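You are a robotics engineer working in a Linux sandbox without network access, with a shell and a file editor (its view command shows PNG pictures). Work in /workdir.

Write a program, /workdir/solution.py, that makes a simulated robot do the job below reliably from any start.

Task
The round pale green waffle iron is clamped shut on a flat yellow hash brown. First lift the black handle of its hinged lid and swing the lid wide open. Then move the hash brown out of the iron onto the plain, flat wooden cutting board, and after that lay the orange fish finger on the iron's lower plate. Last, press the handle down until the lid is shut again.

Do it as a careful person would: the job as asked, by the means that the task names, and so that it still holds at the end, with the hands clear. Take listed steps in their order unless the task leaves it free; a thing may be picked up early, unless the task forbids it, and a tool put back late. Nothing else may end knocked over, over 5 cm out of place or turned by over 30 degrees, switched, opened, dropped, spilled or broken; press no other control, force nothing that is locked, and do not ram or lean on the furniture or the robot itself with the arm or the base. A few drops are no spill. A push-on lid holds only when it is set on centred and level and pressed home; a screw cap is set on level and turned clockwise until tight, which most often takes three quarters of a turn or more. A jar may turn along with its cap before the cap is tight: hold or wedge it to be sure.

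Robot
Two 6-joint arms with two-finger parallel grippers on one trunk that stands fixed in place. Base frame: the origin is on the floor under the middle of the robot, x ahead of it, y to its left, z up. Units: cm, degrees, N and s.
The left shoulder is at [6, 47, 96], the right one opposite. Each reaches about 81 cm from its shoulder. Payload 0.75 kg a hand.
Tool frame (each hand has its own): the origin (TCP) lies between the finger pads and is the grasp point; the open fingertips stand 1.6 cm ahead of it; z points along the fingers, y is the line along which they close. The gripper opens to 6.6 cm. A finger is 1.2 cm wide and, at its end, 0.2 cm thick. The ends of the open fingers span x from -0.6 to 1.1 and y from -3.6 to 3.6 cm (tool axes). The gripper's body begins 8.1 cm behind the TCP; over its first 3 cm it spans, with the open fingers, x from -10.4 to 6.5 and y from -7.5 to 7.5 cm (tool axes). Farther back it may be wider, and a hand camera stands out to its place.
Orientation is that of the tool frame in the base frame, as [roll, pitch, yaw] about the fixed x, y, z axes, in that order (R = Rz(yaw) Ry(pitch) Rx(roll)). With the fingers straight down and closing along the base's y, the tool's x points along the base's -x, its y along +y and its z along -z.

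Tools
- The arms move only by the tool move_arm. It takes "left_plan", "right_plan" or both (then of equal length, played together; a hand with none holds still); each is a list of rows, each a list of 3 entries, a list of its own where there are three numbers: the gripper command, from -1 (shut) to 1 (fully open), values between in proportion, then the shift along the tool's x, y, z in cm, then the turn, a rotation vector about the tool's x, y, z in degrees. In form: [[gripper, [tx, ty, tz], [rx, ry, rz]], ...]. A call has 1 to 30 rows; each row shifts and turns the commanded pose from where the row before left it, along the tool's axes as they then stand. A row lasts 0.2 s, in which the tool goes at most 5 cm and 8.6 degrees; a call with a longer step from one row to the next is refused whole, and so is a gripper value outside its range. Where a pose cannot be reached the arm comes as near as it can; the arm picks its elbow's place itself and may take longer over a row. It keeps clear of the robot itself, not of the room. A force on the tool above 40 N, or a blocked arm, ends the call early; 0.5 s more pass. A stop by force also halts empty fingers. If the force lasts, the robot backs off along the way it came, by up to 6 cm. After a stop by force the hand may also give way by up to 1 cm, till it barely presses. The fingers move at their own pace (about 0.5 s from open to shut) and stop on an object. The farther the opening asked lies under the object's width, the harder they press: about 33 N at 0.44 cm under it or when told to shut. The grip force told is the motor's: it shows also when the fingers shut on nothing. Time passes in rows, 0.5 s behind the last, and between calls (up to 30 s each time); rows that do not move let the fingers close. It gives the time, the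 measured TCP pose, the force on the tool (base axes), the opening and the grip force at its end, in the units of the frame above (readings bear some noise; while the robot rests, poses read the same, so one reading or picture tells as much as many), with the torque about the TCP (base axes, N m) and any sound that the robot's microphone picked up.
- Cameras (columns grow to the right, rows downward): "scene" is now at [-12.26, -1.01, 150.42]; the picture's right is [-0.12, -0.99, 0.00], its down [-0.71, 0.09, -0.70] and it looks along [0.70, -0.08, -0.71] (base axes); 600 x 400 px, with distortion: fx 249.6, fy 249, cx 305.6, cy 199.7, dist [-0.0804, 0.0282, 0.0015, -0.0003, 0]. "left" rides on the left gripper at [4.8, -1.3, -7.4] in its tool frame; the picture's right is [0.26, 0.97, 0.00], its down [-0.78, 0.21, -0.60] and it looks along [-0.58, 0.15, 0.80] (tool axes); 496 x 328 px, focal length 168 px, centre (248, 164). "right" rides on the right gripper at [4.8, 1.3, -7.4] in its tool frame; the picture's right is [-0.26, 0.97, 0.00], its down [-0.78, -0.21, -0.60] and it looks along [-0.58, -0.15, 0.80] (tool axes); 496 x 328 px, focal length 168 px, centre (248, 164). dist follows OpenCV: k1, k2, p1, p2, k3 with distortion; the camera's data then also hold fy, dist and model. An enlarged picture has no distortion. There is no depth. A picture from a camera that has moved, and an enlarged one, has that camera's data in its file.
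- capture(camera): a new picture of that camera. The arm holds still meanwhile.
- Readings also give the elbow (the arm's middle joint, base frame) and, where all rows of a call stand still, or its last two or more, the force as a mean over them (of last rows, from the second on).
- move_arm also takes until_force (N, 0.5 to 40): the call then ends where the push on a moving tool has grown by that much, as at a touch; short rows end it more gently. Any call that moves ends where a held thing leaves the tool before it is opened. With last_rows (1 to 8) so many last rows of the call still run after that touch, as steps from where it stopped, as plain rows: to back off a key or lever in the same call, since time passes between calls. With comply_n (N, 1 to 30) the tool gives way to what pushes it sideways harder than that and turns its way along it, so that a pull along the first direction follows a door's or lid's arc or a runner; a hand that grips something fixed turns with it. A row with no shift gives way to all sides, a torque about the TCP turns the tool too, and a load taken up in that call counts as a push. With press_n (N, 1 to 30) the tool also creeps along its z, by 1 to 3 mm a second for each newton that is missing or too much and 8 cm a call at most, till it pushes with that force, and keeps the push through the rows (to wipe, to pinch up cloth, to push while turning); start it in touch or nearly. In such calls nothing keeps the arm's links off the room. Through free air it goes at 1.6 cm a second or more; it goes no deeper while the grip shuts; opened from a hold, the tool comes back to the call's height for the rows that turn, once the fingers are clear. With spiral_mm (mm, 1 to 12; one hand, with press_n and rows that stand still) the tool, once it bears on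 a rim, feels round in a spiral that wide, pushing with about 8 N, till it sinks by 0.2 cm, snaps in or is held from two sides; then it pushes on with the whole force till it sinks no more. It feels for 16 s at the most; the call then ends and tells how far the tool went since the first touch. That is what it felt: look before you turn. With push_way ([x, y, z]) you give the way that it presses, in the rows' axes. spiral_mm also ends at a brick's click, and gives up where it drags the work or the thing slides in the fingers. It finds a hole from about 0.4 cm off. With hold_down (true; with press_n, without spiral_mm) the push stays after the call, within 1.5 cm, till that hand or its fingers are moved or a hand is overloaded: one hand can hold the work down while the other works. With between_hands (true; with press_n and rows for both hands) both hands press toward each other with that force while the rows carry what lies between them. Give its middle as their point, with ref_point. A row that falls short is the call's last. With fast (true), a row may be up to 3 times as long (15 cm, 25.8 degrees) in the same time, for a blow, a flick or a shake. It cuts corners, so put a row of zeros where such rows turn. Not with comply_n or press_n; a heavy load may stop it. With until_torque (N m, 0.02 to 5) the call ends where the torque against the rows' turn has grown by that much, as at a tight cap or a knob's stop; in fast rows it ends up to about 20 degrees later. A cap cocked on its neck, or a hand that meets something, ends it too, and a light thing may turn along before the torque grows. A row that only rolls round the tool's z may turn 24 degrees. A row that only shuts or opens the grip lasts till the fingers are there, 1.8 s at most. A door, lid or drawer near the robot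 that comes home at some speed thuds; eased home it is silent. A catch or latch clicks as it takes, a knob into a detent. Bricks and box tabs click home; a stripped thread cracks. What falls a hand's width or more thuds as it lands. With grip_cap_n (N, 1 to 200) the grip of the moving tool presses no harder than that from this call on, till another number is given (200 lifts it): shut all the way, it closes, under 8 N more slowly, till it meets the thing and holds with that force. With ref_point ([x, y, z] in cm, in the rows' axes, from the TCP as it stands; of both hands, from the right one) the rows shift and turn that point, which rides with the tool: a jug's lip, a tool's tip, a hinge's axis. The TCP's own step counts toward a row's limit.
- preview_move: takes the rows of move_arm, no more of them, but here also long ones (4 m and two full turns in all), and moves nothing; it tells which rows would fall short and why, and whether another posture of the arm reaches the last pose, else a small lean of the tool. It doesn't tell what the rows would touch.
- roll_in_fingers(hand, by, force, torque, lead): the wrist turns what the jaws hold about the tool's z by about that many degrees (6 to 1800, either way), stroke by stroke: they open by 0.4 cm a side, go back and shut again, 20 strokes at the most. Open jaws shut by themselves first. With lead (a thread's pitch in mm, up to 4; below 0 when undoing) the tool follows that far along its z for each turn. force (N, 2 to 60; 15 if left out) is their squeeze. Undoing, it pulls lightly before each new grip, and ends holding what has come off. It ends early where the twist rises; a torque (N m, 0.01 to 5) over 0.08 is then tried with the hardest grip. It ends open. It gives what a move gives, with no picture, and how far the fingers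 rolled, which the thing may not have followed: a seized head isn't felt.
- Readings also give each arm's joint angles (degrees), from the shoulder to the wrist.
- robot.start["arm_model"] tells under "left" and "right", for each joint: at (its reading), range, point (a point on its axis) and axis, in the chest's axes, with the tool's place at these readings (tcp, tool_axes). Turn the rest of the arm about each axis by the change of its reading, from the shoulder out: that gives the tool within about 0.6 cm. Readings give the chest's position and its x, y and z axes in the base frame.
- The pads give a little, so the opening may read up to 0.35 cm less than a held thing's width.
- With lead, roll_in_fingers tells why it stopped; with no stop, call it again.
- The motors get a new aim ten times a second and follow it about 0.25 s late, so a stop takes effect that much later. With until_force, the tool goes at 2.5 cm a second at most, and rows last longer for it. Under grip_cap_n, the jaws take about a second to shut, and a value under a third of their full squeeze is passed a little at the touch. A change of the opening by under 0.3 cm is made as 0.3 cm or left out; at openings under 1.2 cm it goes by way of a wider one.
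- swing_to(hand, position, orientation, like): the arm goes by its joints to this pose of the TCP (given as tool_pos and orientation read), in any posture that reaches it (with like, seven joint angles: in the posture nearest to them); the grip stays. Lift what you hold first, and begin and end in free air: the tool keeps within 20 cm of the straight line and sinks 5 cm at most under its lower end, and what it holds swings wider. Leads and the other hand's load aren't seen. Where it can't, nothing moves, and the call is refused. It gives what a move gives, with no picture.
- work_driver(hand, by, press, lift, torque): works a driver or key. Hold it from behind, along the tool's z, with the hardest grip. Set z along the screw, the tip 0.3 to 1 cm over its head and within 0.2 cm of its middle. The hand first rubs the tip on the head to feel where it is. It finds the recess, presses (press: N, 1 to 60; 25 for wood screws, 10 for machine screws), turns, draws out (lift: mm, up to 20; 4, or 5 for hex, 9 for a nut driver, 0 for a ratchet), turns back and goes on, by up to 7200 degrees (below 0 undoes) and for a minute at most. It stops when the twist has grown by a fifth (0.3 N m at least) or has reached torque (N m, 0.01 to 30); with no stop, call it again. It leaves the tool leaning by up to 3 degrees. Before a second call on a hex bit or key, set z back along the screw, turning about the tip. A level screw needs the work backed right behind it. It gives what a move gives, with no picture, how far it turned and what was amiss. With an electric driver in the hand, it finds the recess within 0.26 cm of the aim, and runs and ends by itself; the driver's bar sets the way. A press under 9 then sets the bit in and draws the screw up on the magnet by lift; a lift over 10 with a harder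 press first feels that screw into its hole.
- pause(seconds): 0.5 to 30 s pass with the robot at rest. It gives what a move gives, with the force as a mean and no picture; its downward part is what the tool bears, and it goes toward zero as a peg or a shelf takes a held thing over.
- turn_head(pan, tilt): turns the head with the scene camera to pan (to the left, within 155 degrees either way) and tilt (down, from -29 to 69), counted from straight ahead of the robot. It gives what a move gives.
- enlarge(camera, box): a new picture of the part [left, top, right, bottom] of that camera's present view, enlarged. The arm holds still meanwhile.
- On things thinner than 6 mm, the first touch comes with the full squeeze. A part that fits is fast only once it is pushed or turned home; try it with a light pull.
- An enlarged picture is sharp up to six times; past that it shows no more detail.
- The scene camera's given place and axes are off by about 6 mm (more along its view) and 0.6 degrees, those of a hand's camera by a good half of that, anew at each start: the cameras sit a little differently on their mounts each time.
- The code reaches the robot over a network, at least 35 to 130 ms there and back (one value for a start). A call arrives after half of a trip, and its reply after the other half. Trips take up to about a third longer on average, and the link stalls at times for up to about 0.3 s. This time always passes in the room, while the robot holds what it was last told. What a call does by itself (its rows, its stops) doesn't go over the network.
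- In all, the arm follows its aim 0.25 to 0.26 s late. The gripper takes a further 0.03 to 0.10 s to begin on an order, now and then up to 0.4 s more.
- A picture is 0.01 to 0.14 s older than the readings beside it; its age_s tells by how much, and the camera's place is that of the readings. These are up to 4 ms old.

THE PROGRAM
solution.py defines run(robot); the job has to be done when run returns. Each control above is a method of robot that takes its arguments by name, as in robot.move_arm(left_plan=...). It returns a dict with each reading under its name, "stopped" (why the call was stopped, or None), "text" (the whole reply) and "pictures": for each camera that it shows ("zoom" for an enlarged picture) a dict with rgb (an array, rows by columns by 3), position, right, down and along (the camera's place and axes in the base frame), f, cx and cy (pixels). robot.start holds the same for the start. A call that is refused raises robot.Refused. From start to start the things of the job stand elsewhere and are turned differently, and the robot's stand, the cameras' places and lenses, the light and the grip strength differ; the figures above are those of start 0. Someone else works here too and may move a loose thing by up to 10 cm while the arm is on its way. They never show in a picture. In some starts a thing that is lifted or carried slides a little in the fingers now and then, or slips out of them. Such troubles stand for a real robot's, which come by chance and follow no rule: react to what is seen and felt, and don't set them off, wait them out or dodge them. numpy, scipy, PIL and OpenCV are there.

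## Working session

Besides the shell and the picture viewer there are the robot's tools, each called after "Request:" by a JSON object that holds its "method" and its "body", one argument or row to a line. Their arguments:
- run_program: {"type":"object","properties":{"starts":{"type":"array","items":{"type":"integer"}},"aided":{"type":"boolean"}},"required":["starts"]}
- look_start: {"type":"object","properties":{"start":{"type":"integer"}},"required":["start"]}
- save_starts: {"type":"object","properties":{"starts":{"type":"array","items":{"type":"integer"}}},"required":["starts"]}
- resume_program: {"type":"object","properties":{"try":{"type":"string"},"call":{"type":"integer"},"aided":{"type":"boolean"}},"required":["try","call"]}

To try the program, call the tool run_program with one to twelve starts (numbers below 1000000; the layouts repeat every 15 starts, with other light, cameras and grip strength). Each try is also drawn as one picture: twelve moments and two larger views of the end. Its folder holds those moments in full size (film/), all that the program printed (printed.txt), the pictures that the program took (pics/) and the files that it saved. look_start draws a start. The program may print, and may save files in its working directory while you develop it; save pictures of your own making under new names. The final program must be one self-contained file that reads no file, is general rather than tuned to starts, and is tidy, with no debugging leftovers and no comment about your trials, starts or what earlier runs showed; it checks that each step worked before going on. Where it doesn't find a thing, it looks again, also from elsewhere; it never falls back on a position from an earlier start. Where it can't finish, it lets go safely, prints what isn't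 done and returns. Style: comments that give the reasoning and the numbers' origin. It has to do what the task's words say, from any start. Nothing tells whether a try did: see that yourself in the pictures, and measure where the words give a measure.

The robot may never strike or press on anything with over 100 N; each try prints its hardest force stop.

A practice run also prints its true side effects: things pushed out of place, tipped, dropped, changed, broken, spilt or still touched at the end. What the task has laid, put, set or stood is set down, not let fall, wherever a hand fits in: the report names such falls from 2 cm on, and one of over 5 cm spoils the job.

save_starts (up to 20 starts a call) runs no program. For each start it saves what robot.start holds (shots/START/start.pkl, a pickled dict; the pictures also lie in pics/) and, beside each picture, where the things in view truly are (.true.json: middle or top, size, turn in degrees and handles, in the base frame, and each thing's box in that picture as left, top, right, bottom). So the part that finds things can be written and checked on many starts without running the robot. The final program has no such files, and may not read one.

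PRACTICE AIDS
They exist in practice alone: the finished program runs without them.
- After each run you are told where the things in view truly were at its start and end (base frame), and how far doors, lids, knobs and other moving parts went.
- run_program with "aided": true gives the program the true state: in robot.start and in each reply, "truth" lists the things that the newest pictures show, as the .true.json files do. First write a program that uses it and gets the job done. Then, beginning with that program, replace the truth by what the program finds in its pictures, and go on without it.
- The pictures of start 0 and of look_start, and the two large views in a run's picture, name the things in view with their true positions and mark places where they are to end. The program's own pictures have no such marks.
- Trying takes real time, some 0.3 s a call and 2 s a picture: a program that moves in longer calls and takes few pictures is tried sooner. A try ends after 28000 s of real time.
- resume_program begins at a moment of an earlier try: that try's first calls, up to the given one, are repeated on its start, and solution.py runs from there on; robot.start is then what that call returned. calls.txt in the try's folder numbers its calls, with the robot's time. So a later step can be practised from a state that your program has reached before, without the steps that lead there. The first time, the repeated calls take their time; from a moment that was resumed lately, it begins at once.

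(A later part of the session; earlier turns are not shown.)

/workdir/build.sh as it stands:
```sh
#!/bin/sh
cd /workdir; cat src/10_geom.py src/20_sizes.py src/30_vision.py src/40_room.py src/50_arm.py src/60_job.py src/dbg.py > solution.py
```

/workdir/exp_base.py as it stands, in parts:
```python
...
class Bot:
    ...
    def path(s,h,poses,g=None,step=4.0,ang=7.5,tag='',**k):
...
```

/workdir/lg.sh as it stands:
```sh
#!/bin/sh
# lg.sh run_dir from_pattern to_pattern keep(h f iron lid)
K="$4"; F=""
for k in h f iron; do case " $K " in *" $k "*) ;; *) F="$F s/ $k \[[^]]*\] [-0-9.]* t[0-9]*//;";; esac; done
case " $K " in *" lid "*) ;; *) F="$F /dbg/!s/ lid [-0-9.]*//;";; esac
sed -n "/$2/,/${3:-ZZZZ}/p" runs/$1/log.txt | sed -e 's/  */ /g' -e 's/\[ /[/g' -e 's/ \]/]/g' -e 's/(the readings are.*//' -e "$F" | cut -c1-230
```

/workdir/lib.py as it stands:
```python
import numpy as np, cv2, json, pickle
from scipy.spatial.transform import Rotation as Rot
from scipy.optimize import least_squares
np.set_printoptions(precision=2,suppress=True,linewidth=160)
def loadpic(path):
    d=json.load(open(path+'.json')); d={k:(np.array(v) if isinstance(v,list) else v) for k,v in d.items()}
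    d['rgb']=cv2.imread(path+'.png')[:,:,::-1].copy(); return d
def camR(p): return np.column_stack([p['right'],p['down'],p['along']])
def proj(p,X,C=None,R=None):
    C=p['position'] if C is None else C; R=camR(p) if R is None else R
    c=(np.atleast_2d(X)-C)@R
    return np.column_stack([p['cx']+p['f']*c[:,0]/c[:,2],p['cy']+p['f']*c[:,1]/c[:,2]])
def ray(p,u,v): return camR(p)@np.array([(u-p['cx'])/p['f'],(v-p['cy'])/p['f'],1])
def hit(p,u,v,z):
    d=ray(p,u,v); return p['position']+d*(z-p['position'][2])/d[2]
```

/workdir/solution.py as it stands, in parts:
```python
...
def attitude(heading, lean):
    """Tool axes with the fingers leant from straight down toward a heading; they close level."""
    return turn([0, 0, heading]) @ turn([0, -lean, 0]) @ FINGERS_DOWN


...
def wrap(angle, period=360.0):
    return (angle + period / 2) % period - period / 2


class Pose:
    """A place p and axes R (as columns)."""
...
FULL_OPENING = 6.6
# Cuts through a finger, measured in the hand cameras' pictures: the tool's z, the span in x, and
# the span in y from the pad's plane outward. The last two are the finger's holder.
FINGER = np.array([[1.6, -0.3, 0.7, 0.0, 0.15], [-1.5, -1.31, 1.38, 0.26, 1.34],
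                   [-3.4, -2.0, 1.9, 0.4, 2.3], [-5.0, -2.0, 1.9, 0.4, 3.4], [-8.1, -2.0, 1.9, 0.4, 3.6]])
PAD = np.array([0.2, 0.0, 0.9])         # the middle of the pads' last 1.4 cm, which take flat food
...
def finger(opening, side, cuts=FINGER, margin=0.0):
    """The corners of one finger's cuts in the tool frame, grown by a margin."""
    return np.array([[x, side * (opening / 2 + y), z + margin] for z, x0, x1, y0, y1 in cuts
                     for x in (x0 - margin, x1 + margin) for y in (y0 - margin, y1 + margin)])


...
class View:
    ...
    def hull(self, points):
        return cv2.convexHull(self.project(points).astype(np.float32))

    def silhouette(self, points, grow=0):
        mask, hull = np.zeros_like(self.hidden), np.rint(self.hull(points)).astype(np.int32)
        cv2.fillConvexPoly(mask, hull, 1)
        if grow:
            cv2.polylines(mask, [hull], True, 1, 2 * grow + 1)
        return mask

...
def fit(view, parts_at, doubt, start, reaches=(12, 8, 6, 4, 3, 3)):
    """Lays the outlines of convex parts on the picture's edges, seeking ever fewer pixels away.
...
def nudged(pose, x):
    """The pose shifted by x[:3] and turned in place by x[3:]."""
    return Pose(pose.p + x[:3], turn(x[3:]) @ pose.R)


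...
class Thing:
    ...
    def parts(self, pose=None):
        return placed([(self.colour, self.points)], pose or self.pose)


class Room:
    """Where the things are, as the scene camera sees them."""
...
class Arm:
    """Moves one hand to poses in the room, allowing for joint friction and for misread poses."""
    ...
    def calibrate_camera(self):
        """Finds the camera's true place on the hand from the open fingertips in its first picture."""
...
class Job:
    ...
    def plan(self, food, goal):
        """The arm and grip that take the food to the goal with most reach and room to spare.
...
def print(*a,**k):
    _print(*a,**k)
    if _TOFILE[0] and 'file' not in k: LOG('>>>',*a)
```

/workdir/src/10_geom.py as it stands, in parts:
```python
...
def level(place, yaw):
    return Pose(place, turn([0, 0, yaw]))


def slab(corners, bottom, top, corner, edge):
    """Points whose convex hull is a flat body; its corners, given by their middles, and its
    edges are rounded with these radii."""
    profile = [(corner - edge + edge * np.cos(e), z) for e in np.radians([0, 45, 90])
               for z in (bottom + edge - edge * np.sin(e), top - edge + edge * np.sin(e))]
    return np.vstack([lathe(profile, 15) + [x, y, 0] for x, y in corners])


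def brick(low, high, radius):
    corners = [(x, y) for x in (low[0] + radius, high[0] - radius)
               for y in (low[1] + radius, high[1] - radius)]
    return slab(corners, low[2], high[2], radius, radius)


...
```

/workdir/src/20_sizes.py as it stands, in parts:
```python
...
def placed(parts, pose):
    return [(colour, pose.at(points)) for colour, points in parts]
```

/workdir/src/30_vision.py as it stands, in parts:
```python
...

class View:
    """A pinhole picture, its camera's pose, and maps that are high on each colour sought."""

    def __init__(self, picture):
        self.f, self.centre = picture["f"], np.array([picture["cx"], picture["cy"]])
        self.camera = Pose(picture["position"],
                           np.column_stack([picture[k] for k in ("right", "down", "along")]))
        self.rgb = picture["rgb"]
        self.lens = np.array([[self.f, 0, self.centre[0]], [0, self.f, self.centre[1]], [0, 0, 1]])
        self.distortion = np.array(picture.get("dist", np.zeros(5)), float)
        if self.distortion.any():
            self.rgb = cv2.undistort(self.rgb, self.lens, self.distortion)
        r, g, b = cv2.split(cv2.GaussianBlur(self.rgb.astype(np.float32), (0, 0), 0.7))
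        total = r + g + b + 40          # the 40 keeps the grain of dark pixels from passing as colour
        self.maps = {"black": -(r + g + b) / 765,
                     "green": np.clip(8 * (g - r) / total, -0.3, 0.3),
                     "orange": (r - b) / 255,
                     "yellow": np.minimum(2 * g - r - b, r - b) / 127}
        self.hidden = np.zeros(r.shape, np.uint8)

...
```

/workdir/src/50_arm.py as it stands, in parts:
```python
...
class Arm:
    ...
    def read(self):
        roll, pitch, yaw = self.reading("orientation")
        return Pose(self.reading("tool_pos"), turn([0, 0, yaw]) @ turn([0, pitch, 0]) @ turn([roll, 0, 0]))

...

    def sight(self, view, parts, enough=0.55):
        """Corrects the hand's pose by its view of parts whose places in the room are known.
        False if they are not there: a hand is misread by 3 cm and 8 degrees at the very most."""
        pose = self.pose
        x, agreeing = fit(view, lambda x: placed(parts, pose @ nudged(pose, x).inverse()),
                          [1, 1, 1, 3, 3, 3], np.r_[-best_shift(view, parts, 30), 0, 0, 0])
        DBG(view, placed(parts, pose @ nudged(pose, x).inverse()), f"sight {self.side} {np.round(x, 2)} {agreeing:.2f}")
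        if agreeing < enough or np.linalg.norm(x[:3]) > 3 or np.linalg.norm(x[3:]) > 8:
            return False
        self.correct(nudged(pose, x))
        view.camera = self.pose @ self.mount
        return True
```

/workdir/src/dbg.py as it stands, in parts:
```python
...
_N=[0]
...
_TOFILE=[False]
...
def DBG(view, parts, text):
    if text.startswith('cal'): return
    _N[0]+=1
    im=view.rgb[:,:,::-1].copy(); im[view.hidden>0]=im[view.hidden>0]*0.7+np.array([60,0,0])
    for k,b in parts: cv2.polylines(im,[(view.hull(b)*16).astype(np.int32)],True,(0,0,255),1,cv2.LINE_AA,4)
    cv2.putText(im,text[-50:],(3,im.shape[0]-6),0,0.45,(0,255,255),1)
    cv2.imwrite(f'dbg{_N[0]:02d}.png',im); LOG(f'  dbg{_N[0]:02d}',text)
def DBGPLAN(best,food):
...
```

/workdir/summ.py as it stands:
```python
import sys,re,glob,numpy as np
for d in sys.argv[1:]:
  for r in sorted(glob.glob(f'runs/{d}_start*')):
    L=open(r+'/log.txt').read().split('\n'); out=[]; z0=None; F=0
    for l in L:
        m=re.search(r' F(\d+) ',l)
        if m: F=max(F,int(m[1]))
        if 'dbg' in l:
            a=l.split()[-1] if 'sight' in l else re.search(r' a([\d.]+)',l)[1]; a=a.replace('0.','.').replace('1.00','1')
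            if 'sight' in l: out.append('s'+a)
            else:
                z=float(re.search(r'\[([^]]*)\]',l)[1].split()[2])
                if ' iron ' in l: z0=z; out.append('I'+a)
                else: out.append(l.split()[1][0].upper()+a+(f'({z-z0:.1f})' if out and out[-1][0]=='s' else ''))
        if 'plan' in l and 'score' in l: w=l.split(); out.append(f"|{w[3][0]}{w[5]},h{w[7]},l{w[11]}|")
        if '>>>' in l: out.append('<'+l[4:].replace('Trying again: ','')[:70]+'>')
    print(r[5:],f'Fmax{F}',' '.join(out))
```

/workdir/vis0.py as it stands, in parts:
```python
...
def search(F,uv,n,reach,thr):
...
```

View /workdir/tmp/m.png

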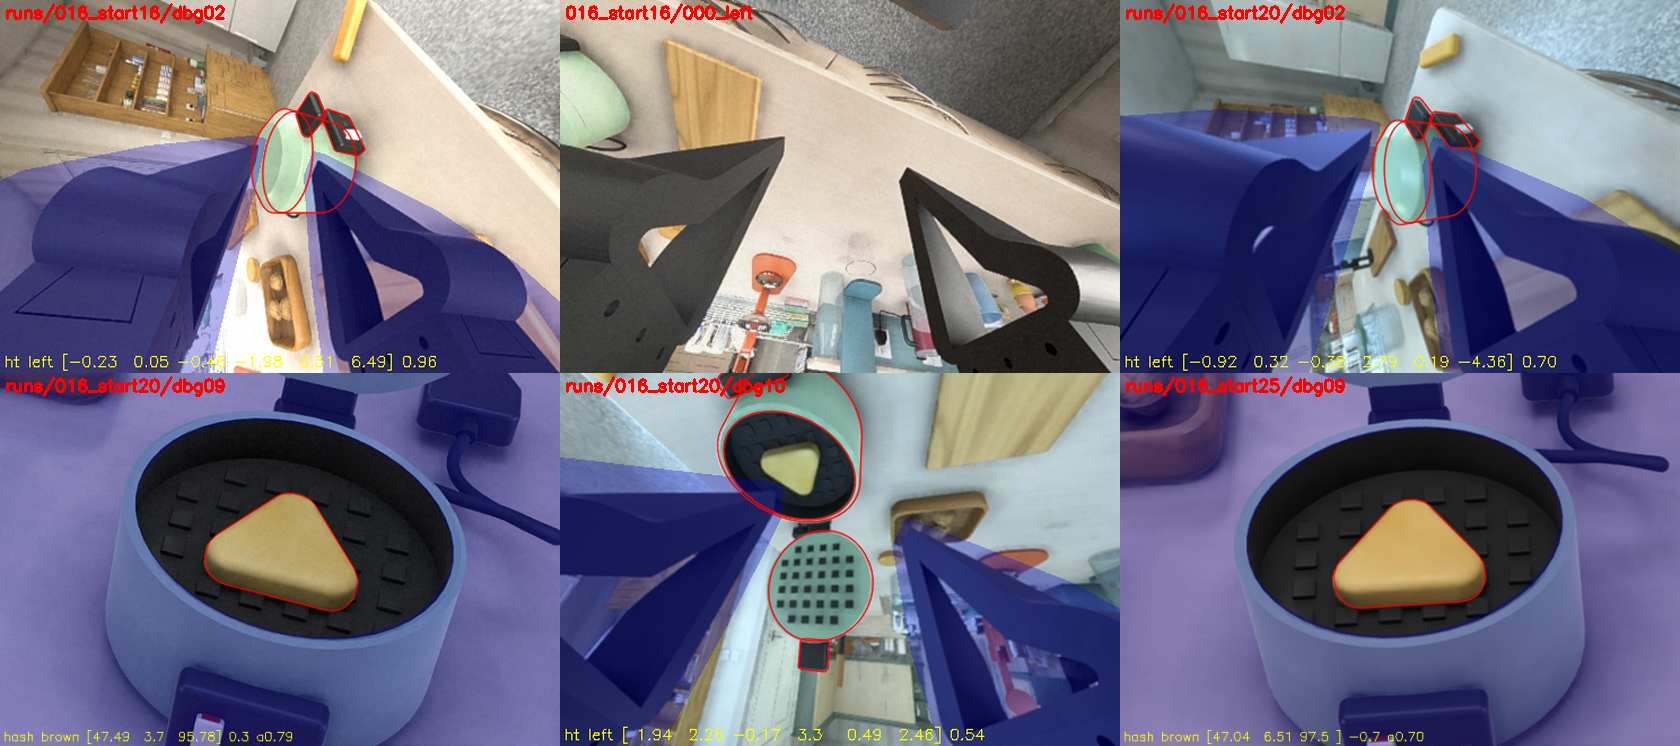

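```bash
cd /workdir && python3 - <<'E'
p='src/30_vision.py'; s=open(p).read()
old=s[s.index('        r, g, b = cv2.split'):s.index('        self.hidden = np.zeros')]
new='''        self.maps = colour_maps(self.rgb)
'''
s=s.replace(old,new).replace("np.zeros(r.shape, np.uint8)","np.zeros(self.rgb.shape[:2], np.uint8)")
s=s.replace('''class View:''','''def colour_maps(rgb):
    """For each colour sought, a map that is high on it. The camera's colour cast is taken out
    first, by making the greyish pixels, which are mostly the counter, grey."""
    rgb = cv2.GaussianBlur(rgb.astype(np.float32), (0, 0), 0.7) + 1
    tint = rgb / rgb[..., 1:2]
    greyish = (np.abs(tint - 1).max(axis=2) < 0.2) & (rgb.min(axis=2) > 70) & (rgb.max(axis=2) < 250)
    r, g, b = cv2.split(rgb / np.median(tint[greyish], axis=0) if greyish.any() else rgb)
    # The 40 keeps the grain of dark pixels from passing as green. Wood is as orange as the hash
    # brown, but has less green in it.
    return {"black": -(r + g + b) / 765,
            "green": np.clip(8 * (g - r) / (r + g + b + 40), -0.1, 0.45),
            "orange": (r - b) / 255,
            "yellow": (r - b + 2 * np.minimum(2 * g - r - b, r - b)) / 255}


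class View:''')
open(p,'w').write(s)
p='src/50_arm.py'; s=open(p).read()
s=s.replace("misread by 3 cm and 8 degrees","misread by 4 cm and 13 degrees").replace("> 3 or np.linalg.norm(x[3:]) > 8","> 4 or np.linalg.norm(x[3:]) > 13").replace("enough=0.55","enough=0.5")
open(p,'w').write(s)
p='src/dbg.py'; s=open(p).read()
s=s.replace("    im=view.rgb[:,:,::-1].copy();","    if _TOFILE[0]: pickle.dump(dict(png=cv2.imencode('.png',view.rgb)[1],hid=cv2.imencode('.png',view.hidden)[1],f=view.f,c=view.centre,p=view.camera.p,R=view.camera.R,parts=[(k,b.astype(np.float32)) for k,b in parts],text=text),open(f'fit{_N[0]:02d}.pkl','wb'))\n    im=view.rgb[:,:,::-1].copy();")
s=s.replace("cv2.imwrite(f'dbg{_N[0]:02d}.png',im)","cv2.imwrite(f'dbg{_N[0]:02d}.jpg',im,[1,92])")
open(p,'w').write(s)
E
./build.sh; ls tmp/*.py; df -h /workdir | tail -1; du -sh runs
```

```text
tmp/meas.py
tmp/shape.py
tmp/tcal.py
tmp/tfind.py
tmp/thb.py
tmp/thb2.py
tmp/tmap.py
tmp/tplan.py
tmp/tplan2.py
/dev/vda        252G  2.1G   80G   3% /
655M	runs
```

Request:
{"method": "run_program", "body": {
  "starts": [16,20,25,18,19,22,23,26],
  "aided": true
}}

```text
start 16: the program ran to its end; ended at 166 s after 115 calls; force stops 0; side effects: none; picture: runs/017_start16/film.png
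truly, at the start (base frame, cm): waffle iron lid middle [46.8, 7.0, 99.5], turned to -0.0 degrees (shut 0.0, open 100.0); small wooden board top [44.0, 28.0, 92.2], turned 0.0 degrees; fish finger middle [33.1, -7.0, 91.8], turned -142.0 degrees; small wooden board middle [44.0, 28.0, 91.6], turned 0.0 degrees; juice glass middle [63.0, 64.0, 95.3], turned -90.0 degrees
truly, at the end (base frame, cm): waffle iron lid middle [46.3, 6.1, 99.5], turned to -0.0 degrees (shut 0.0, open 100.0); hash brown middle [44.1, 28.2, 93.0], turned -86.0 degrees; small wooden board top [44.0, 28.0, 92.2], turned 0.0 degrees; fish finger middle [46.1, 6.1, 96.6], turned -123.0 degrees; waffle iron top [46.5, 6.1, 95.8], turned -87.0 degrees; small wooden board middle [44.0, 28.0, 91.6], turned 0.0 degrees; juice glass middle [63.0, 64.0, 95.3], turned -90.0 degrees
truly, parts that move: waffle iron lid turns from 0 (shut) to 100 (open) degrees: -0 at the start, -0 to 97.9 on the way, -0 at the end; waffle iron switch turns from -11 (shut) to 11 (open) degrees: -11 at the start, -11 to -11 on the way, -11 at the end; baking unit top drawer slides from 0 (shut) to 370 (open) mm: 0 at the start, 0 to 0 on the way, 0 at the end; vacuum canister pump slides from 0 (shut) to 26 (open) mm: -0 at the start, -0 to -0 on the way, -0 at the end
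Done.

start 20: the program ran to its end; ended at 178 s after 123 calls; force stops 0; side effects: none; picture: runs/017_start20/film.png
truly, at the start (base frame, cm): waffle iron lid middle [46.8, 2.0, 99.5], turned to -0.0 degrees (shut 0.0, open 100.0); small wooden board top [44.0, 23.0, 92.2], turned 0.0 degrees; fish finger middle [34.8, -10.6, 91.8], turned 121.0 degrees; small wooden board middle [44.0, 23.0, 91.6], turned 0.0 degrees; juice glass middle [63.0, 59.0, 95.3], turned -90.0 degrees
truly, at the end (base frame, cm): waffle iron lid middle [47.0, 2.1, 99.5], turned to -0.0 degrees (shut 0.0, open 100.0); hash brown middle [44.0, 22.6, 93.0], turned -90.0 degrees; small wooden board top [44.0, 23.0, 92.2], turned 0.0 degrees; fish finger middle [46.9, 1.9, 96.6], turned 133.0 degrees; waffle iron top [47.3, 2.1, 95.8], turned -90.0 degrees; small wooden board middle [44.0, 23.0, 91.6], turned 0.0 degrees; juice glass middle [63.0, 59.0, 95.3], turned -90.0 degrees
truly, parts that move: waffle iron lid turns from 0 (shut) to 100 (open) degrees: -0 at the start, -0 to 94.1 on the way, -0 at the end; waffle iron switch turns from -11 (shut) to 11 (open) degrees: -11 at the start, -11 to -11 on the way, -11 at the end; baking unit top drawer slides from 0 (shut) to 370 (open) mm: 0 at the start, 0 to 0 on the way, 0 at the end; vacuum canister pump slides from 0 (shut) to 26 (open) mm: -0 at the start, -0 to -0 on the way, -0 at the end
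Done.

start 25: the program ran to its end; ended at 165 s after 117 calls; force stops 0; side effects: none; picture: runs/017_start25/film.png
truly, at the start (base frame, cm): waffle iron lid middle [46.8, 7.0, 99.5], turned to -0.0 degrees (shut 0.0, open 100.0); small wooden board top [44.0, 28.0, 92.2], turned 0.0 degrees; fish finger middle [33.2, -5.0, 91.8], turned -41.0 degrees; small wooden board middle [44.0, 28.0, 91.6], turned 0.0 degrees; juice glass middle [63.0, 64.0, 95.3], turned -90.0 degrees
truly, at the end (base frame, cm): waffle iron lid middle [46.7, 7.0, 99.5], turned to 0.0 degrees (shut 0.0, open 100.0); hash brown middle [43.8, 27.4, 93.0], turned -87.0 degrees; small wooden board top [44.0, 28.0, 92.2], turned 0.0 degrees; fish finger middle [46.8, 6.8, 96.6], turned -45.0 degrees; waffle iron top [47.0, 7.0, 95.8], turned -90.0 degrees; small wooden board middle [44.0, 28.0, 91.6], turned 0.0 degrees; juice glass middle [63.0, 64.0, 95.3], turned -90.0 degrees; walnut middle [62.8, 25.5, 92.9], turned -120.0 degrees
truly, parts that move: waffle iron lid turns from 0 (shut) to 100 (open) degrees: -0 at the start, -0 to 97.8 on the way, 0 at the end; waffle iron switch turns from -11 (shut) to 11 (open) degrees: -11 at the start, -11 to -11 on the way, -11 at the end; baking unit top drawer slides from 0 (shut) to 370 (open) mm: 0 at the start, 0 to 0 on the way, 0 at the end; vacuum canister pump slides from 0 (shut) to 26 (open) mm: -0 at the start, -0 to -0 on the way, -0 at the end
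Done.

start 18: the program ran to its end; ended at 164 s after 111 calls; force stops 0; side effects: none; picture: runs/017_start18/film.png
truly, at the start (base frame, cm): waffle iron lid middle [46.8, 2.0, 99.5], turned to -0.0 degrees (shut 0.0, open 100.0); small wooden board top [44.0, 23.0, 92.2], turned 0.0 degrees; fish finger middle [41.3, -9.9, 91.8], turned -173.0 degrees; small wooden board middle [44.0, 23.0, 91.6], turned 0.0 degrees; juice glass middle [63.0, 59.0, 95.3], turned -90.0 degrees
truly, at the end (base frame, cm): waffle iron lid middle [46.5, 1.6, 99.5], turned to 0.0 degrees (shut 0.0, open 100.0); hash brown middle [44.2, 23.3, 93.0], turned -89.0 degrees; small wooden board top [44.0, 23.0, 92.2], turned 0.0 degrees; fish finger middle [46.7, 1.8, 96.6], turned -126.0 degrees; waffle iron top [46.7, 1.7, 95.8], turned -88.0 degrees; small wooden board middle [44.0, 23.0, 91.6], turned 0.0 degrees; juice glass middle [63.0, 59.0, 95.3], turned -90.0 degrees
truly, parts that move: waffle iron lid turns from 0 (shut) to 100 (open) degrees: -0 at the start, -0 to 97.9 on the way, 0 at the end; waffle iron switch turns from -11 (shut) to 11 (open) degrees: -11 at the start, -11 to -11 on the way, -11 at the end; baking unit top drawer slides from 0 (shut) to 370 (open) mm: 0 at the start, 0 to 0 on the way, 0 at the end; vacuum canister pump slides from 0 (shut) to 26 (open) mm: -0 at the start, -0 to -0 on the way, -0 at the end
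Done.

start 19: the program ran to its end; ended at 196 s after 136 calls; force stops 0; side effects: none; picture: runs/017_start19/film.png
truly, at the start (base frame, cm): waffle iron lid middle [46.8, 2.0, 99.5], turned to -0.0 degrees (shut 0.0, open 100.0); small wooden board top [44.0, 23.0, 92.2], turned 0.0 degrees; fish finger middle [39.4, -12.8, 91.8], turned 30.0 degrees; small wooden board middle [44.0, 23.0, 91.6], turned 0.0 degrees; juice glass middle [63.0, 59.0, 95.3], turned -90.0 degrees
truly, at the end (base frame, cm): waffle iron lid middle [46.6, 1.8, 99.5], turned to -0.0 degrees (shut 0.0, open 100.0); hash brown middle [44.6, 23.2, 93.0], turned -31.0 degrees; small wooden board top [44.0, 23.0, 92.2], turned 0.0 degrees; fish finger middle [46.9, 1.3, 96.6], turned 53.0 degrees; waffle iron top [46.9, 1.8, 95.8], turned -89.0 degrees; small wooden board middle [44.0, 23.0, 91.6], turned 0.0 degrees; juice glass middle [63.0, 59.0, 95.3], turned -90.0 degrees; utensil unit top drawer middle [49.5, 61.8, 77.1], slid to 0.0 (shut 0.0, open 37.0)
truly, parts that move: waffle iron lid turns from 0 (shut) to 100 (open) degrees: -0 at the start, -0 to 97.5 on the way, -0 at the end; waffle iron switch turns from -11 (shut) to 11 (open) degrees: -11 at the start, -11 to -11 on the way, -11 at the end; baking unit top drawer slides from 0 (shut) to 370 (open) mm: 0 at the start, 0 to 0 on the way, 0 at the end; vacuum canister pump slides from 0 (shut) to 26 (open) mm: -0 at the start, -0 to -0 on the way, -0 at the end; utensil unit top drawer slides from 0 (shut) to 370 (open) mm: 0 at the start, 0 to 0 on the way, 0 at the end
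Trying again: the left arm stopped: stopped in row 5 (left hand): the held thing left the tool; the commanded pose is now the measured one
Done.

start 22: the program ran to its end; ended at 170 s after 117 calls; force stops 0; side effects: none; picture: runs/017_start22/film.png
truly, at the start (base frame, cm): waffle iron lid middle [46.8, 2.0, 99.5], turned to -0.0 degrees (shut 0.0, open 100.0); small wooden board top [44.0, 23.0, 92.2], turned 0.0 degrees; fish finger middle [51.6, -12.9, 91.8], turned 87.0 degrees; waffle iron top [47.0, 2.0, 95.8], turned -90.0 degrees; small wooden board middle [44.0, 23.0, 91.6], turned 0.0 degrees; juice glass middle [63.0, 59.0, 95.3], turned -90.0 degrees
truly, at the end (base frame, cm): waffle iron lid middle [46.3, 1.3, 99.5], turned to -0.0 degrees (shut 0.0, open 100.0); hash brown middle [43.8, 23.5, 93.0], turned -90.0 degrees; small wooden board top [44.0, 23.0, 92.2], turned 0.0 degrees; fish finger middle [46.9, 1.1, 96.6], turned 52.0 degrees; waffle iron top [46.5, 1.3, 95.8], turned -88.0 degrees; small wooden board middle [44.0, 23.0, 91.6], turned 0.0 degrees; juice glass middle [63.0, 59.0, 95.3], turned -90.0 degrees
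truly, parts that move: waffle iron lid turns from 0 (shut) to 100 (open) degrees: -0 at the start, -0 to 97.2 on the way, -0 at the end; waffle iron switch turns from -11 (shut) to 11 (open) degrees: -11 at the start, -11 to -11 on the way, -11 at the end; baking unit top drawer slides from 0 (shut) to 370 (open) mm: 0 at the start, 0 to 0 on the way, 0 at the end; vacuum canister pump slides from 0 (shut) to 26 (open) mm: -0 at the start, -0 to -0 on the way, -0 at the end
Done.

start 23: the program ran to its end; ended at 175 s after 117 calls; force stops 0; side effects: none; picture: runs/017_start23/film.png
truly, at the start (base frame, cm): waffle iron lid middle [46.8, 2.0, 99.5], turned to -0.0 degrees (shut 0.0, open 100.0); small wooden board top [44.0, 23.0, 92.2], turned 0.0 degrees; fish finger middle [34.7, -15.0, 91.8], turned -14.0 degrees; small wooden board middle [44.0, 23.0, 91.6], turned 0.0 degrees; juice glass middle [63.0, 59.0, 95.3], turned -90.0 degrees
truly, at the end (base frame, cm): waffle iron lid middle [46.8, 2.0, 99.5], turned to -0.0 degrees (shut 0.0, open 100.0); hash brown middle [43.8, 22.4, 93.0], turned -91.0 degrees; small wooden board top [44.0, 23.0, 92.2], turned 0.0 degrees; fish finger middle [47.3, 2.1, 96.6], turned 51.0 degrees; waffle iron top [47.0, 2.0, 95.8], turned -90.0 degrees; small wooden board middle [44.0, 23.0, 91.6], turned 0.0 degrees; juice glass middle [63.0, 59.0, 95.3], turned -90.0 degrees
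truly, parts that move: waffle iron lid turns from 0 (shut) to 100 (open) degrees: -0 at the start, -0 to 97.8 on the way, -0 at the end; waffle iron switch turns from -11 (shut) to 11 (open) degrees: -11 at the start, -11 to -11 on the way, -11 at the end; baking unit top drawer slides from 0 (shut) to 370 (open) mm: 0 at the start, 0 to 0 on the way, 0 at the end; vacuum canister pump slides from 0 (shut) to 26 (open) mm: -0 at the start, -0 to -0 on the way, -0 at the end
Done.

start 26: the program ran to its end; ended at 173 s after 117 calls; force stops 0; side effects: none; picture: runs/017_start26/film.png
truly, at the start (base frame, cm): waffle iron lid middle [46.8, 2.0, 99.5], turned to -0.0 degrees (shut 0.0, open 100.0); small wooden board top [44.0, 23.0, 92.2], turned 0.0 degrees; fish finger middle [41.9, -13.7, 91.8], turned -58.0 degrees; small wooden board middle [44.0, 23.0, 91.6], turned 0.0 degrees; juice glass middle [63.0, 59.0, 95.3], turned -90.0 degrees
truly, at the end (base frame, cm): waffle iron lid middle [46.5, 1.3, 99.5], turned to -0.0 degrees (shut 0.0, open 100.0); hash brown middle [44.3, 23.4, 93.0], turned -90.0 degrees; small wooden board top [44.0, 23.0, 92.2], turned 0.0 degrees; fish finger middle [47.4, 1.1, 96.6], turned -128.0 degrees; waffle iron top [46.7, 1.3, 95.8], turned -87.0 degrees; small wooden board middle [44.0, 23.0, 91.6], turned 0.0 degrees; juice glass middle [63.0, 59.0, 95.3], turned -90.0 degrees
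truly, parts that move: waffle iron lid turns from 0 (shut) to 100 (open) degrees: -0 at the start, -0 to 96.2 on the way, -0 at the end; waffle iron switch turns from -11 (shut) to 11 (open) degrees: -11 at the start, -11 to -11 on the way, -11 at the end; baking unit top drawer slides from 0 (shut) to 370 (open) mm: 0 at the start, 0 to 0 on the way, 0 at the end; vacuum canister pump slides from 0 (shut) to 26 (open) mm: -0 at the start, -0 to -0 on the way, -0 at the end
Done.
```

```bash
cd /workdir; python3 summ.py 017 | cut -c1-330; ./lg.sh 017_start19 'plan hash' 'Trying' h | tail -7;  ./lg.sh 017_start19 'Trying' 'plan hash' h
```

```text
017_start16 Fmax28 I.93 s.94 s.94 s.92 s.92 I.93 I.94 C1 H.88 |l1.05,h-31,l25| s.85 H1(5.3) s.85 H1(5.1) s1 I.94 C1 H.77 I.94 F.98 |r1.00,h39,l45| s.79 F.96(-0.7) s.73 F.95(-0.5) s.81 I.94 F.99 I.94 s.88 s.75 I.94 I.94 C1 H.30 H.76 <Done.>
017_start18 Fmax27 I.91 s.95 s.95 s.94 s.91 I.98 I.97 C.96 H.93 |l0.78,h-32,l30| s.91 H1(5.1) s.91 H1(4.9) s1 I.98 C.96 H.82 I.97 F1 |r1.22,h8,l40| s.94 F1(-0.3) s.92 F1(-0.1) s.86 I.97 F1 I.97 s.97 s.77 I.90 I.90 C1 H.92 <Done.>
017_start19 Fmax25 I.94 s.94 s.94 s.92 s.91 I.96 I.96 C1 H.94 |l0.84,h-32,l30| s.90 H1(5.2) s.90 H1(5.0) <the left arm stopped: stopped in row 5 (left hand): the held thing lef> I.96 C1 H.96 |l0.82,h-91,l35| s.83 H1(5.2) s.83 H1(5.1) s1 I.96 C1 H.97 I.96 F1 |r1.22,h30,l40| s.87 F1(-0.2) s.85 F1(0.2) s.85 I.97 F1 I.96 s.94 s.72 I
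017_start20 Fmax28 I.92 s.95 s.85 s.92 s.92 I.97 I.98 C.96 H.93 |l0.82,h-32,l30| s.91 H1(5.5) s.88 H.98(5.2) s1 I.97 C.97 H.88 I.97 F1 |l1.23,h-59,l35| s.97 F1(-0.4) s.81 F1(-0.2) s.94 I.97 F1 I.98 s.87 s.70 I.94 I.94 C.99 H.27 H.90 <Done.>
017_start22 Fmax28 I.92 s.97 s.94 s.89 s.91 I.93 I.94 C1 H.89 |l0.87,h-32,l30| s.92 H1(4.9) s.91 H1(4.8) s.99 I.94 C1 H.83 I.93 F1 |r1.22,h87,l40| s.89 F1(-0.3) s.78 F1(-0.4) s.85 I.94 F1 I.94 s.97 s.82 I.91 I.92 C1 H.84 <Done.>
017_start23 Fmax23 I.92 s.95 s.92 s.93 s.91 I.98 I.98 C1 H.93 |l0.67,h-32,l30| s.86 H.96(5.6) s.88 H1(5.2) s1 I.98 C1 H.80 I.98 F1 |r1.22,h-14,l40| s1 F1(-0.5) s1 F1(-0.0) s.80 I.98 F1 I.98 s.87 s.69 I.96 I.96 C1 H.89 <Done.>
017_start25 Fmax24 I.95 s.96 s.94 s.89 s.88 I.98 I.98 C.99 H.92 |l1.04,h-32,l25| s.90 H1(5.1) s.93 H1(5.0) s1 I.98 C.98 H.83 I.98 F1 |l1.25,h-41,l25| s.98 F1(-0.5) s.93 F1(-0.3) s.93 I.98 F1 I.98 s.97 s.83 I.97 I.98 C1 H.92 <Done.>
017_start26 Fmax27 I.90 s.88 s.92 s.94 s.91 I.96 I.96 C1 H.94 |l0.86,h-32,l30| s.91 H1(5.3) s.93 H.98(5.0) s1 I.96 C1 H.84 I.96 F1 |r1.22,h123,l40| s.94 F1(0.3) s.97 F1(0.4) s.85 I.96 F1 I.97 s.91 s.77 I.94 I.91 C1 H.92 <Done.>
191.9 l p[35.78 9.46 102.89] c-r[-0.4 0.25 0.71] F15 w3.25/0.0 q 123 114 35 h [44.6, 23.2, 93.0] -31.0 t0 
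194.9 l p[30.37 46.99 115.35] c-r[-0.04 0.04 0.32] F15 w3.25/0.1 q 95 1 106 h [44.6, 23.2, 93.0] -31.0 t0 
 dbg37 iron [45.69 2.22 92.79] 0.8 lid -0.2 a0.94 n1
 dbg38 iron [45.69 2.23 92.78] 0.8 lid -0.2 a0.92 n1
 dbg39 cutting board [42.7 23.43 92.92] -0.1 a1.00
 dbg40 hash brown [43.4 23.62 94.02] 58.5 a0.97
>>> Done.
>>> Trying again: the left arm stopped: stopped in row 5 (left hand): the held thing left the tool; the commanded pose is now the measured one
89.6 l p[41.52 4.37 111.09] c-r[-0.33 0.1 1.79] F10 w6.57/0.1 q 58 -12 69 h [47.0, 2.4, 96.6] -91.0 t0 
93.0 l p[30.3 46.9 115.34] c-r[-0.51 0.03 0.52] F12 w6.57/0.1 q 95 4 102 h [47.0, 2.4, 96.6] -91.0 t0 
 dbg14 iron [46.11 2.4 92.58] -0.3 lid 97.3 a0.96 n1
 dbg15 cutting board [42.79 23.46 92.81] -0.0 a1.00
 dbg16 hash brown [45.94 2.75 97.4] -1.2 a0.96
 plan hash brown left score 0.82 heading -91 -> -33 lean 35 pad [0. 0. 1.15] width 5.40
```

```bash
cd /workdir && cat > tmp/bench.py <<'E'
import sys,re,glob,pickle; sys.path.insert(0,'/workdir')
exec(open('/workdir/solution.py').read())
from lib import loadpic
def loadfit(f):
    d=pickle.load(open(f,'rb')); R=d['R']
    v=View(dict(f=d['f'],cx=d['c'][0],cy=d['c'][1],position=d['p'],right=R[:,0],down=R[:,1],along=R[:,2],rgb=cv2.imdecode(d['png'],1)))
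    v.hidden=cv2.imdecode(d['hid'],0); return v,[(k,b.astype(float)) for k,b in d['parts']],d['text']
class R_: pass
def arms_of(run):
    rb=R_(); rb.start=pickle.load(open('/workdir/shots/0/start.pkl','rb')); out={}
    for side in ('left','right'):
        a=Arm(rb,side); rb.start['pictures'][side]['rgb']=loadpic(f'{run}/pics/000_{side}')['rgb']; a.calibrate_camera(); out[side]=a
    return out
def draw(v,parts,text=''):
    im=v.rgb[:,:,::-1].copy(); im[v.hidden>0]=im[v.hidden>0]*0.7+np.array([60,0,0])
    for k,b in parts: cv2.polylines(im,[(v.hull(b)*16).astype(np.int32)],True,(0,0,255),1,cv2.LINE_AA,4)
    cv2.putText(im,text,(3,14),0,0.45,(0,255,255),1); return im
def sheet(ims,cols,out='/workdir/tmp/m.png'):
    while len(ims)%cols: ims.append(np.zeros_like(ims[0]))
    cv2.imwrite(out,np.vstack([np.hstack(ims[i:i+cols]) for i in range(0,len(ims),cols)]))
E
cat > tmp/inhand.py <<'E'
exec(open('/workdir/tmp/bench.py').read())
room=Room(None); ims=[]
for run in sorted(glob.glob(f'runs/{sys.argv[1]}_start*')):
    arms=arms_of(run); L=open(run+'/log.txt').read().split('\n'); plan=None
    for l in L:
        if 'plan' in l and 'score' in l: plan=l.split(); n=0; pl=l
        elif plan and 'sight' in l:
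            n+=1
            if n==3:
                food=room.hash_brown if plan[1]=='hash' else room.fish_finger; arm=arms[plan[3]]; lean=float(plan[11])
                pad=np.array(re.search(r'pad \[([^]]*)\]',pl)[1].split(),float)
                middle,heading,width=min(food.holds,key=lambda h:np.linalg.norm(h[0]-pad[:2]))
                if food is room.hash_brown and abs(wrap(heading-float(plan[7])))>90: heading+=180
                R=attitude(heading,lean); grip=Pose(pad-R@PAD,R)
                v,_,_=loadfit(f'{run}/fit{l.split()[0][3:]}.pkl'); v.camera=arm.mount; v.hidden[:]=0
                for side in (1,-1): v.hidden|=v.silhouette(finger(width-0.2,side,FINGER,0.1))
                v.camera=grip@arm.mount
                at=lambda x: nudged(Pose(pad,np.eye(3)),x)@Pose(-pad,np.eye(3))
                x,a=fit(v,lambda x:food.parts(at(x)),[.7,.7,.7,5,5,5],np.zeros(6),(16,12,8,6,4,3))
                print(run[5:],plan[1],lean,x,round(a,2)); ims.append(draw(v,food.parts(at(x)),f'{run[9:]} {a:.2f}')[60:260,120:400])
            if n>=3: plan=None
sheet(ims,6)
E
python3 tmp/inhand.py 017
```

```text
017_start16 hash 25.0 [  0.16  -0.17  -0.74   6.59 -12.66   4.73] 0.6
017_start16 fish 45.0 [-0.36  0.03  0.12 -0.3  -1.01  1.15] 1.0
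017_start18 hash 30.0 [ 0.32 -0.02 -0.15 -4.69 -1.77 -3.67] 0.99
017_start18 fish 40.0 [ 0.2  -0.01  0.08 -0.66 -0.93  0.33] 1.0
017_start19 hash 35.0 [ 0.06 -0.34 -0.55 -1.46 -1.32  0.94] 0.97
017_start19 fish 40.0 [-0.32 -0.02 -0.2   0.21 -0.28  0.38] 0.98
017_start20 hash 30.0 [ 0.48 -0.16 -0.33 -5.34 -2.72 -3.04] 0.99
017_start20 fish 35.0 [ 0.02  0.05 -0.02 -2.   -1.48 -1.09] 1.0
017_start22 hash 30.0 [ 0.01  0.1  -0.6  -3.69 -0.91 -3.23] 0.99
017_start22 fish 40.0 [-0.08 -0.04 -0.44  0.29 -3.69  0.26] 1.0
017_start23 hash 30.0 [ 0.66 -0.26 -0.42 -5.   -2.55 -2.84] 1.0
017_start23 fish 40.0 [-0.05 -0.01  0.06  0.99 -1.83 -0.11] 1.0
017_start25 hash 25.0 [ 0.32 -0.07 -0.19 -4.64 -1.32 -2.73] 0.99
017_start25 fish 25.0 [-0.02  0.03  0.09 -1.13 -1.95 -0.23] 1.0
017_start26 hash 30.0 [ 0.25 -0.02 -0.64 -4.51 -1.54 -3.54] 1.0
017_start26 fish 40.0 [ 0.24 -0.03 -0.69  1.23  0.57  0.33] 1.0
```

View /workdir/tmp/m.png

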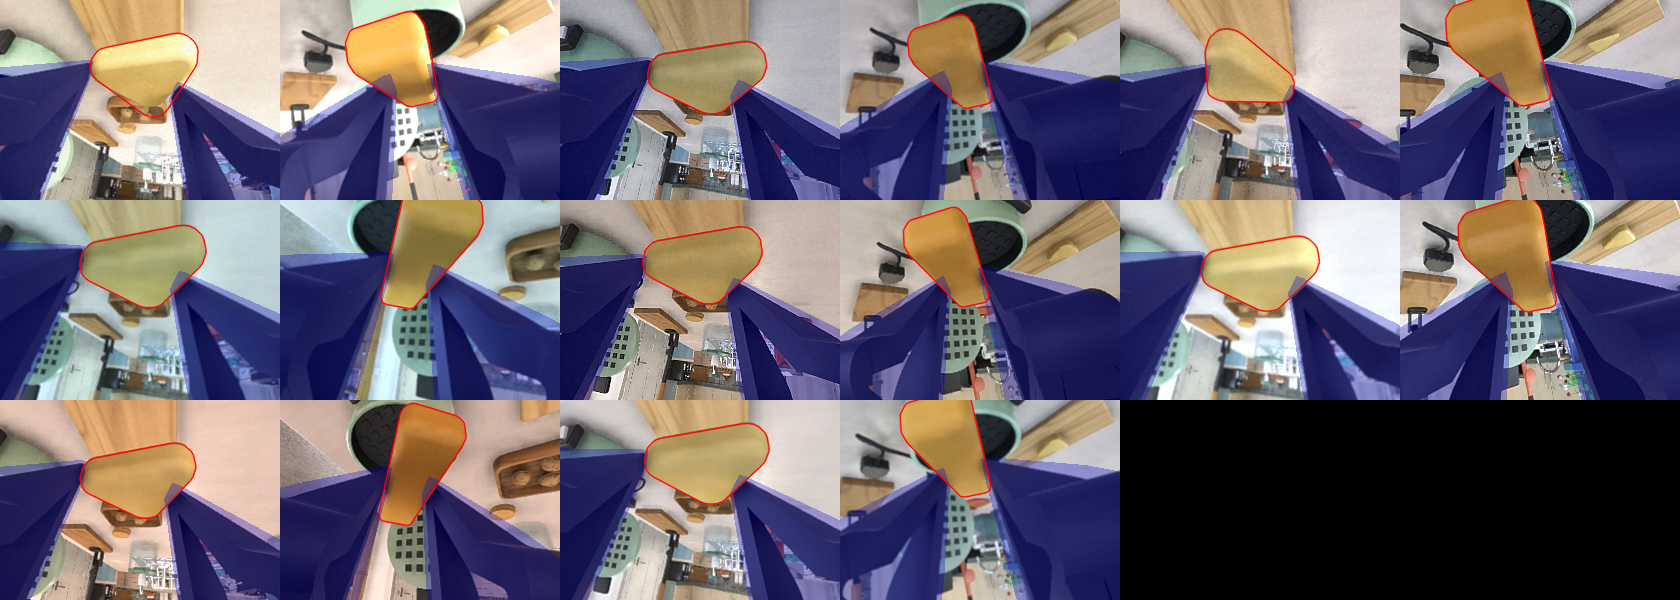

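```bash
cd /workdir && cat > tmp/shape2.py <<'E'
exec(open('/workdir/tmp/bench.py').read())
res={}
for run in sorted(glob.glob(f'runs/017_start*')):
    z0=None
    for f in sorted(glob.glob(run+'/fit*.pkl')):
        t=pickle.load(open(f,'rb'))['text']
        if t.startswith('sight') or t.startswith('cut'): continue
        p=np.array(re.search(r'\[([^]]*)\]',t)[1].split(),float)
        if t.startswith('iron'): z0=p[2]; continue
        yaw=float(t.split(']')[1].split()[0])
        if float(t.split('a')[-1])<0.7: continue
        v,parts,_=loadfit(f); hand=v.f<200; h=min((0,1.2,4.8),key=lambda h:abs(p[2]-z0-h))
        ray=p-v.camera.p; p=p+ray*(z0+h-p[2])/ray[2]
        if t.startswith('hash'):
            shape=lambda x: slab(np.array([[1.6-x[6],0],[-1.6+x[6],2+x[5]-x[6]],[-1.6+x[6],-2-x[5]+x[6]]])*[1+x[4]/1.6,1],0,1.6+x[7],1.1+x[6],0.5+x[8]); col='yellow'
        else:
            shape=lambda x: brick([-4.25-x[4],-1.3-x[5],0],[4.25+x[4],1.3+x[5],1.6+x[7]],0.5+x[8]); col='orange'
        x,a=fit(v,lambda x:placed([(col,shape(x))],level(p+x[:3],yaw+x[3])),[3,3,.01,20,.2,.2,.3,.01,.3],np.zeros(9),(8,6,4,3,3))
        res.setdefault((t[:4],hand,h),[]).append(np.r_[x[4:],a])
for k,r in sorted(res.items()): print(k,len(r),np.mean(r,0),np.std(r,0))
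E
python3 tmp/shape2.py
```

```text
('fish', False, 0) 8 [-0.01 -0.01  0.    0.   -0.04  1.  ] [0.01 0.02 0.   0.   0.01 0.  ]
('fish', False, 4.8) 8 [ 0.01 -0.01  0.   -0.   -0.03  1.  ] [0.02 0.01 0.   0.   0.02 0.01]
('fish', True, 0) 16 [-0.04 -0.03  0.   -0.    0.    0.99] [0.07 0.04 0.   0.   0.03 0.02]
('hash', False, 1.2) 16 [ 0.08  0.02  0.09 -0.    0.11  0.97] [0.09 0.08 0.04 0.   0.13 0.03]
('hash', False, 4.8) 9 [ 0.08  0.04  0.11 -0.    0.11  0.91] [0.05 0.04 0.04 0.   0.08 0.01]
('hash', True, 4.8) 18 [-0.01  0.    0.01  0.   -0.17  1.  ] [0.03 0.03 0.04 0.   0.04 0.  ]
```

```bash
cd /workdir && for s in 22 26; do ./lg.sh 017_start$s 'plan hash' 'plan fish' h | grep -v "dbg.*\(iron\|board\)" | sed -n 7,19p; done;  ./lg.sh 017_start26 'plan fish' 'Done' f | sed -n 7,19p
```

```text
 dbg12 sight left [0.16 0.23 -0.19 -0.26 -0.02 0.29] 0.91
 dbg13 hash brown [47.34 1.77 96.3] 0.2 a1.00
80.4 l p[45.95 1.74 100.77] c-r[0.12 -0.17 0.26] F21 w6.6/0.1 q 59 -15 61 h [47.3, 2.1, 96.6] -90.0 t0 
81.2 l p[45.71 1.86 100.3] c-r[-0.34 0.03 2.37] F22 w6.6/0.1 q 60 -16 61 h [47.3, 2.1, 96.6] -90.0 t0 
82.0 l p[45.77 1.68 100.8] c-r[-0.21 -0.09 3.03] F7 w6.6/0.1 q 59 -16 61 h [47.3, 2.1, 96.6] -90.0 t0 
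83.8 l p[46.44 1.37 98.79] c-r[0.06 0.05 -0.23] F7 w6.6/0.0 q 60 -16 58 h [47.3, 2.1, 96.6] -90.0 t0 
86.3 l p[46.51 1.43 98.39] c-r[-0.01 -0.01 0.17] F4 w5.36/3.9 q 60 -16 58 h [47.4, 2.3, 96.6] -90.0 t0 
87.8 l p[45.62 1.57 102.2] c-r[-0.25 0.1 3.1] F9 w5.34/3.4 q 56 -15 64 h [46.4, 2.4, 100.1] -91.0 t1 
91.4 l p[35.35 27.22 106.65] c-r[-0.33 0.35 0.52] F15 w5.34/3.7 q 116 -7 53 h [36.0, 27.7, 104.7] -91.0 t1 
 dbg14 sight left [-0.15 -0.3 0.28 -0.71 -0.79 0.02] 0.99
94.4 l p[42.49 22.92 98.19] c-r[0.32 -0.23 0.14] F13 w5.34/3.3 q 112 -7 38 h [43.6, 24.1, 95.9] -90.0 t1 
95.1 l p[42.55 22.52 97.91] c-r[0.02 -0.38 0.05] F14 w5.34/3.8 q 112 -8 38 h [43.6, 23.7, 95.7] -90.0 t1 
97.1 l p[42.78 22.21 94.97] c-r[-0.28 -0.07 -0.86] F12 w5.36/3.9 q 114 -9 32 h [43.8, 23.5, 93.0] -90.0 t0 
 dbg12 sight left [0.32 0.18 -0.19 -0.05 -0.26 0.32] 0.93
 dbg13 hash brown [47.59 2.57 95.71] 0.1 a0.98
78.0 l p[46.02 2.6 100.45] c-r[0.28 -0.26 0.37] F24 w6.6/0.0 q 61 -16 59 h [47.4, 2.1, 96.6] -90.0 t0 
78.8 l p[46.1 2.5 100.23] c-r[0.2 -0.22 0.37] F22 w6.6/0.0 q 60 -16 59 h [47.4, 2.1, 96.6] -90.0 t0 
80.6 l p[46.58 2.23 97.73] c-r[0.18 0.01 -0.22] F8 w6.6/0.0 q 63 -17 55 h [47.4, 2.1, 96.6] -90.0 t0 
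83.0 l p[46.63 2.24 97.65] c-r[0.13 -0. -0.14] F6 w5.34/4.2 q 63 -17 55 h [47.5, 2.2, 96.6] -90.0 t0 
84.6 l p[45.86 2.29 101.07] c-r[-0.2 0.18 3.2] F10 w5.34/4.7 q 58 -16 61 h [46.7, 2.2, 100.0] -91.0 t1 
88.2 l p[35.14 28.03 105.99] c-r[-0.1 0.24 0.48] F14 w5.34/4.9 q 117 -8 51 h [35.5, 27.4, 104.6] -91.0 t2 
 dbg14 sight left [-0.6 -0.61 0.31 -0.89 0.13 0.4] 1.00
91.1 l p[42.7 23.54 97.19] c-r[0.45 -0.2 0.37] F14 w5.34/5.2 q 114 -8 34 h [43.9, 23.9, 95.6] -90.0 t1 
91.8 l p[42.64 23.29 97.23] c-r[0.09 -0.31 0.22] F15 w5.34/4.1 q 113 -9 35 h [43.8, 23.6, 95.6] -90.0 t1 
93.8 l p[43.03 22.95 94.59] c-r[-0.22 -0.07 -0.92] F11 w5.37/5.1 q 115 -10 30 h [44.3, 23.4, 93.0] -90.0 t0 
95.2 l p[42.89 22.97 94.19] c-r[-0.08 -0.09 -0.52] F7 w6.56/0.2 q 116 -10 29 h [44.3, 23.4, 93.0] -90.0 t0 
 dbg22 sight right [0.16 0.13 -0.07 -0.74 0.57 -0.22] 0.97
 dbg23 fish finger [42.3 -13.5 91.08] 122.7 a1.00
114.2 r p[43.13 -14.58 95.33] c-r[0.01 0.42 0.35] F16 w4.18/0.1 q 78 38 80 f [41.9, -13.7, 91.8] -58.0 t0 
115.7 r p[42.5 -13.81 93.14] c-r[-0.32 0.16 -0.17] F6 w4.18/0.1 q 81 38 77 f [41.9, -13.7, 91.8] -58.0 t0 
121.7 r p[42.4 -13.89 93.06] c-r[-0.22 0.24 -0.09] F11 w2.86/3.1 q 81 38 77 f [41.8, -13.7, 91.8] -58.0 t0 
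123.0 r p[43.22 -14.77 96.45] c-r[-0.07 0.07 2.11] F8 w2.48/4.4 q 77 37 82 f [42.4, -14.6, 94.7] -57.0 t0 
127.0 r p[40.2 -6.02 108.37] c-r[-0.02 0.24 0.37] F17 w2.48/3.6 q 86 -3 47 f [39.5, -6.1, 105.7] -129.0 t1 
 dbg24 sight right [-0.86 -0.05 -1.02 -0.52 -0.03 0.54] 0.85
129.9 r p[46.73 1.37 100.28] c-r[0.3 0.22 0.48] F22 w2.45/4.3 q 64 -2 45 f [47.0, 1.2, 98.5] -130.0 t1 
131.9 r p[47.51 2.13 97.99] c-r[-0. 0.07 -0.81] F11 w2.48/4.1 q 65 -2 41 f [47.8, 1.8, 96.6] -130.0 t0 
133.3 r p[47.54 2.15 97.38] c-r[-0.03 0.05 -0.2] F9 w3.77/0.0 q 65 -2 41 f [47.8, 1.8, 96.6] -130.0 t0 
135.2 r p[44.9 -1.27 103.25] c-r[-0.33 -0.27 2.19] F20 w3.77/0.0 q 72 -2 45 f [47.8, 1.8, 96.6] -130.0 t0 
139.0 r p[30.55 -46.8 115.97] c-r[-0.51 -0.15 0.68] F8 w3.77/0.0 q 91 -1 107 f [47.8, 1.8, 96.6] -130.0 t0 
```

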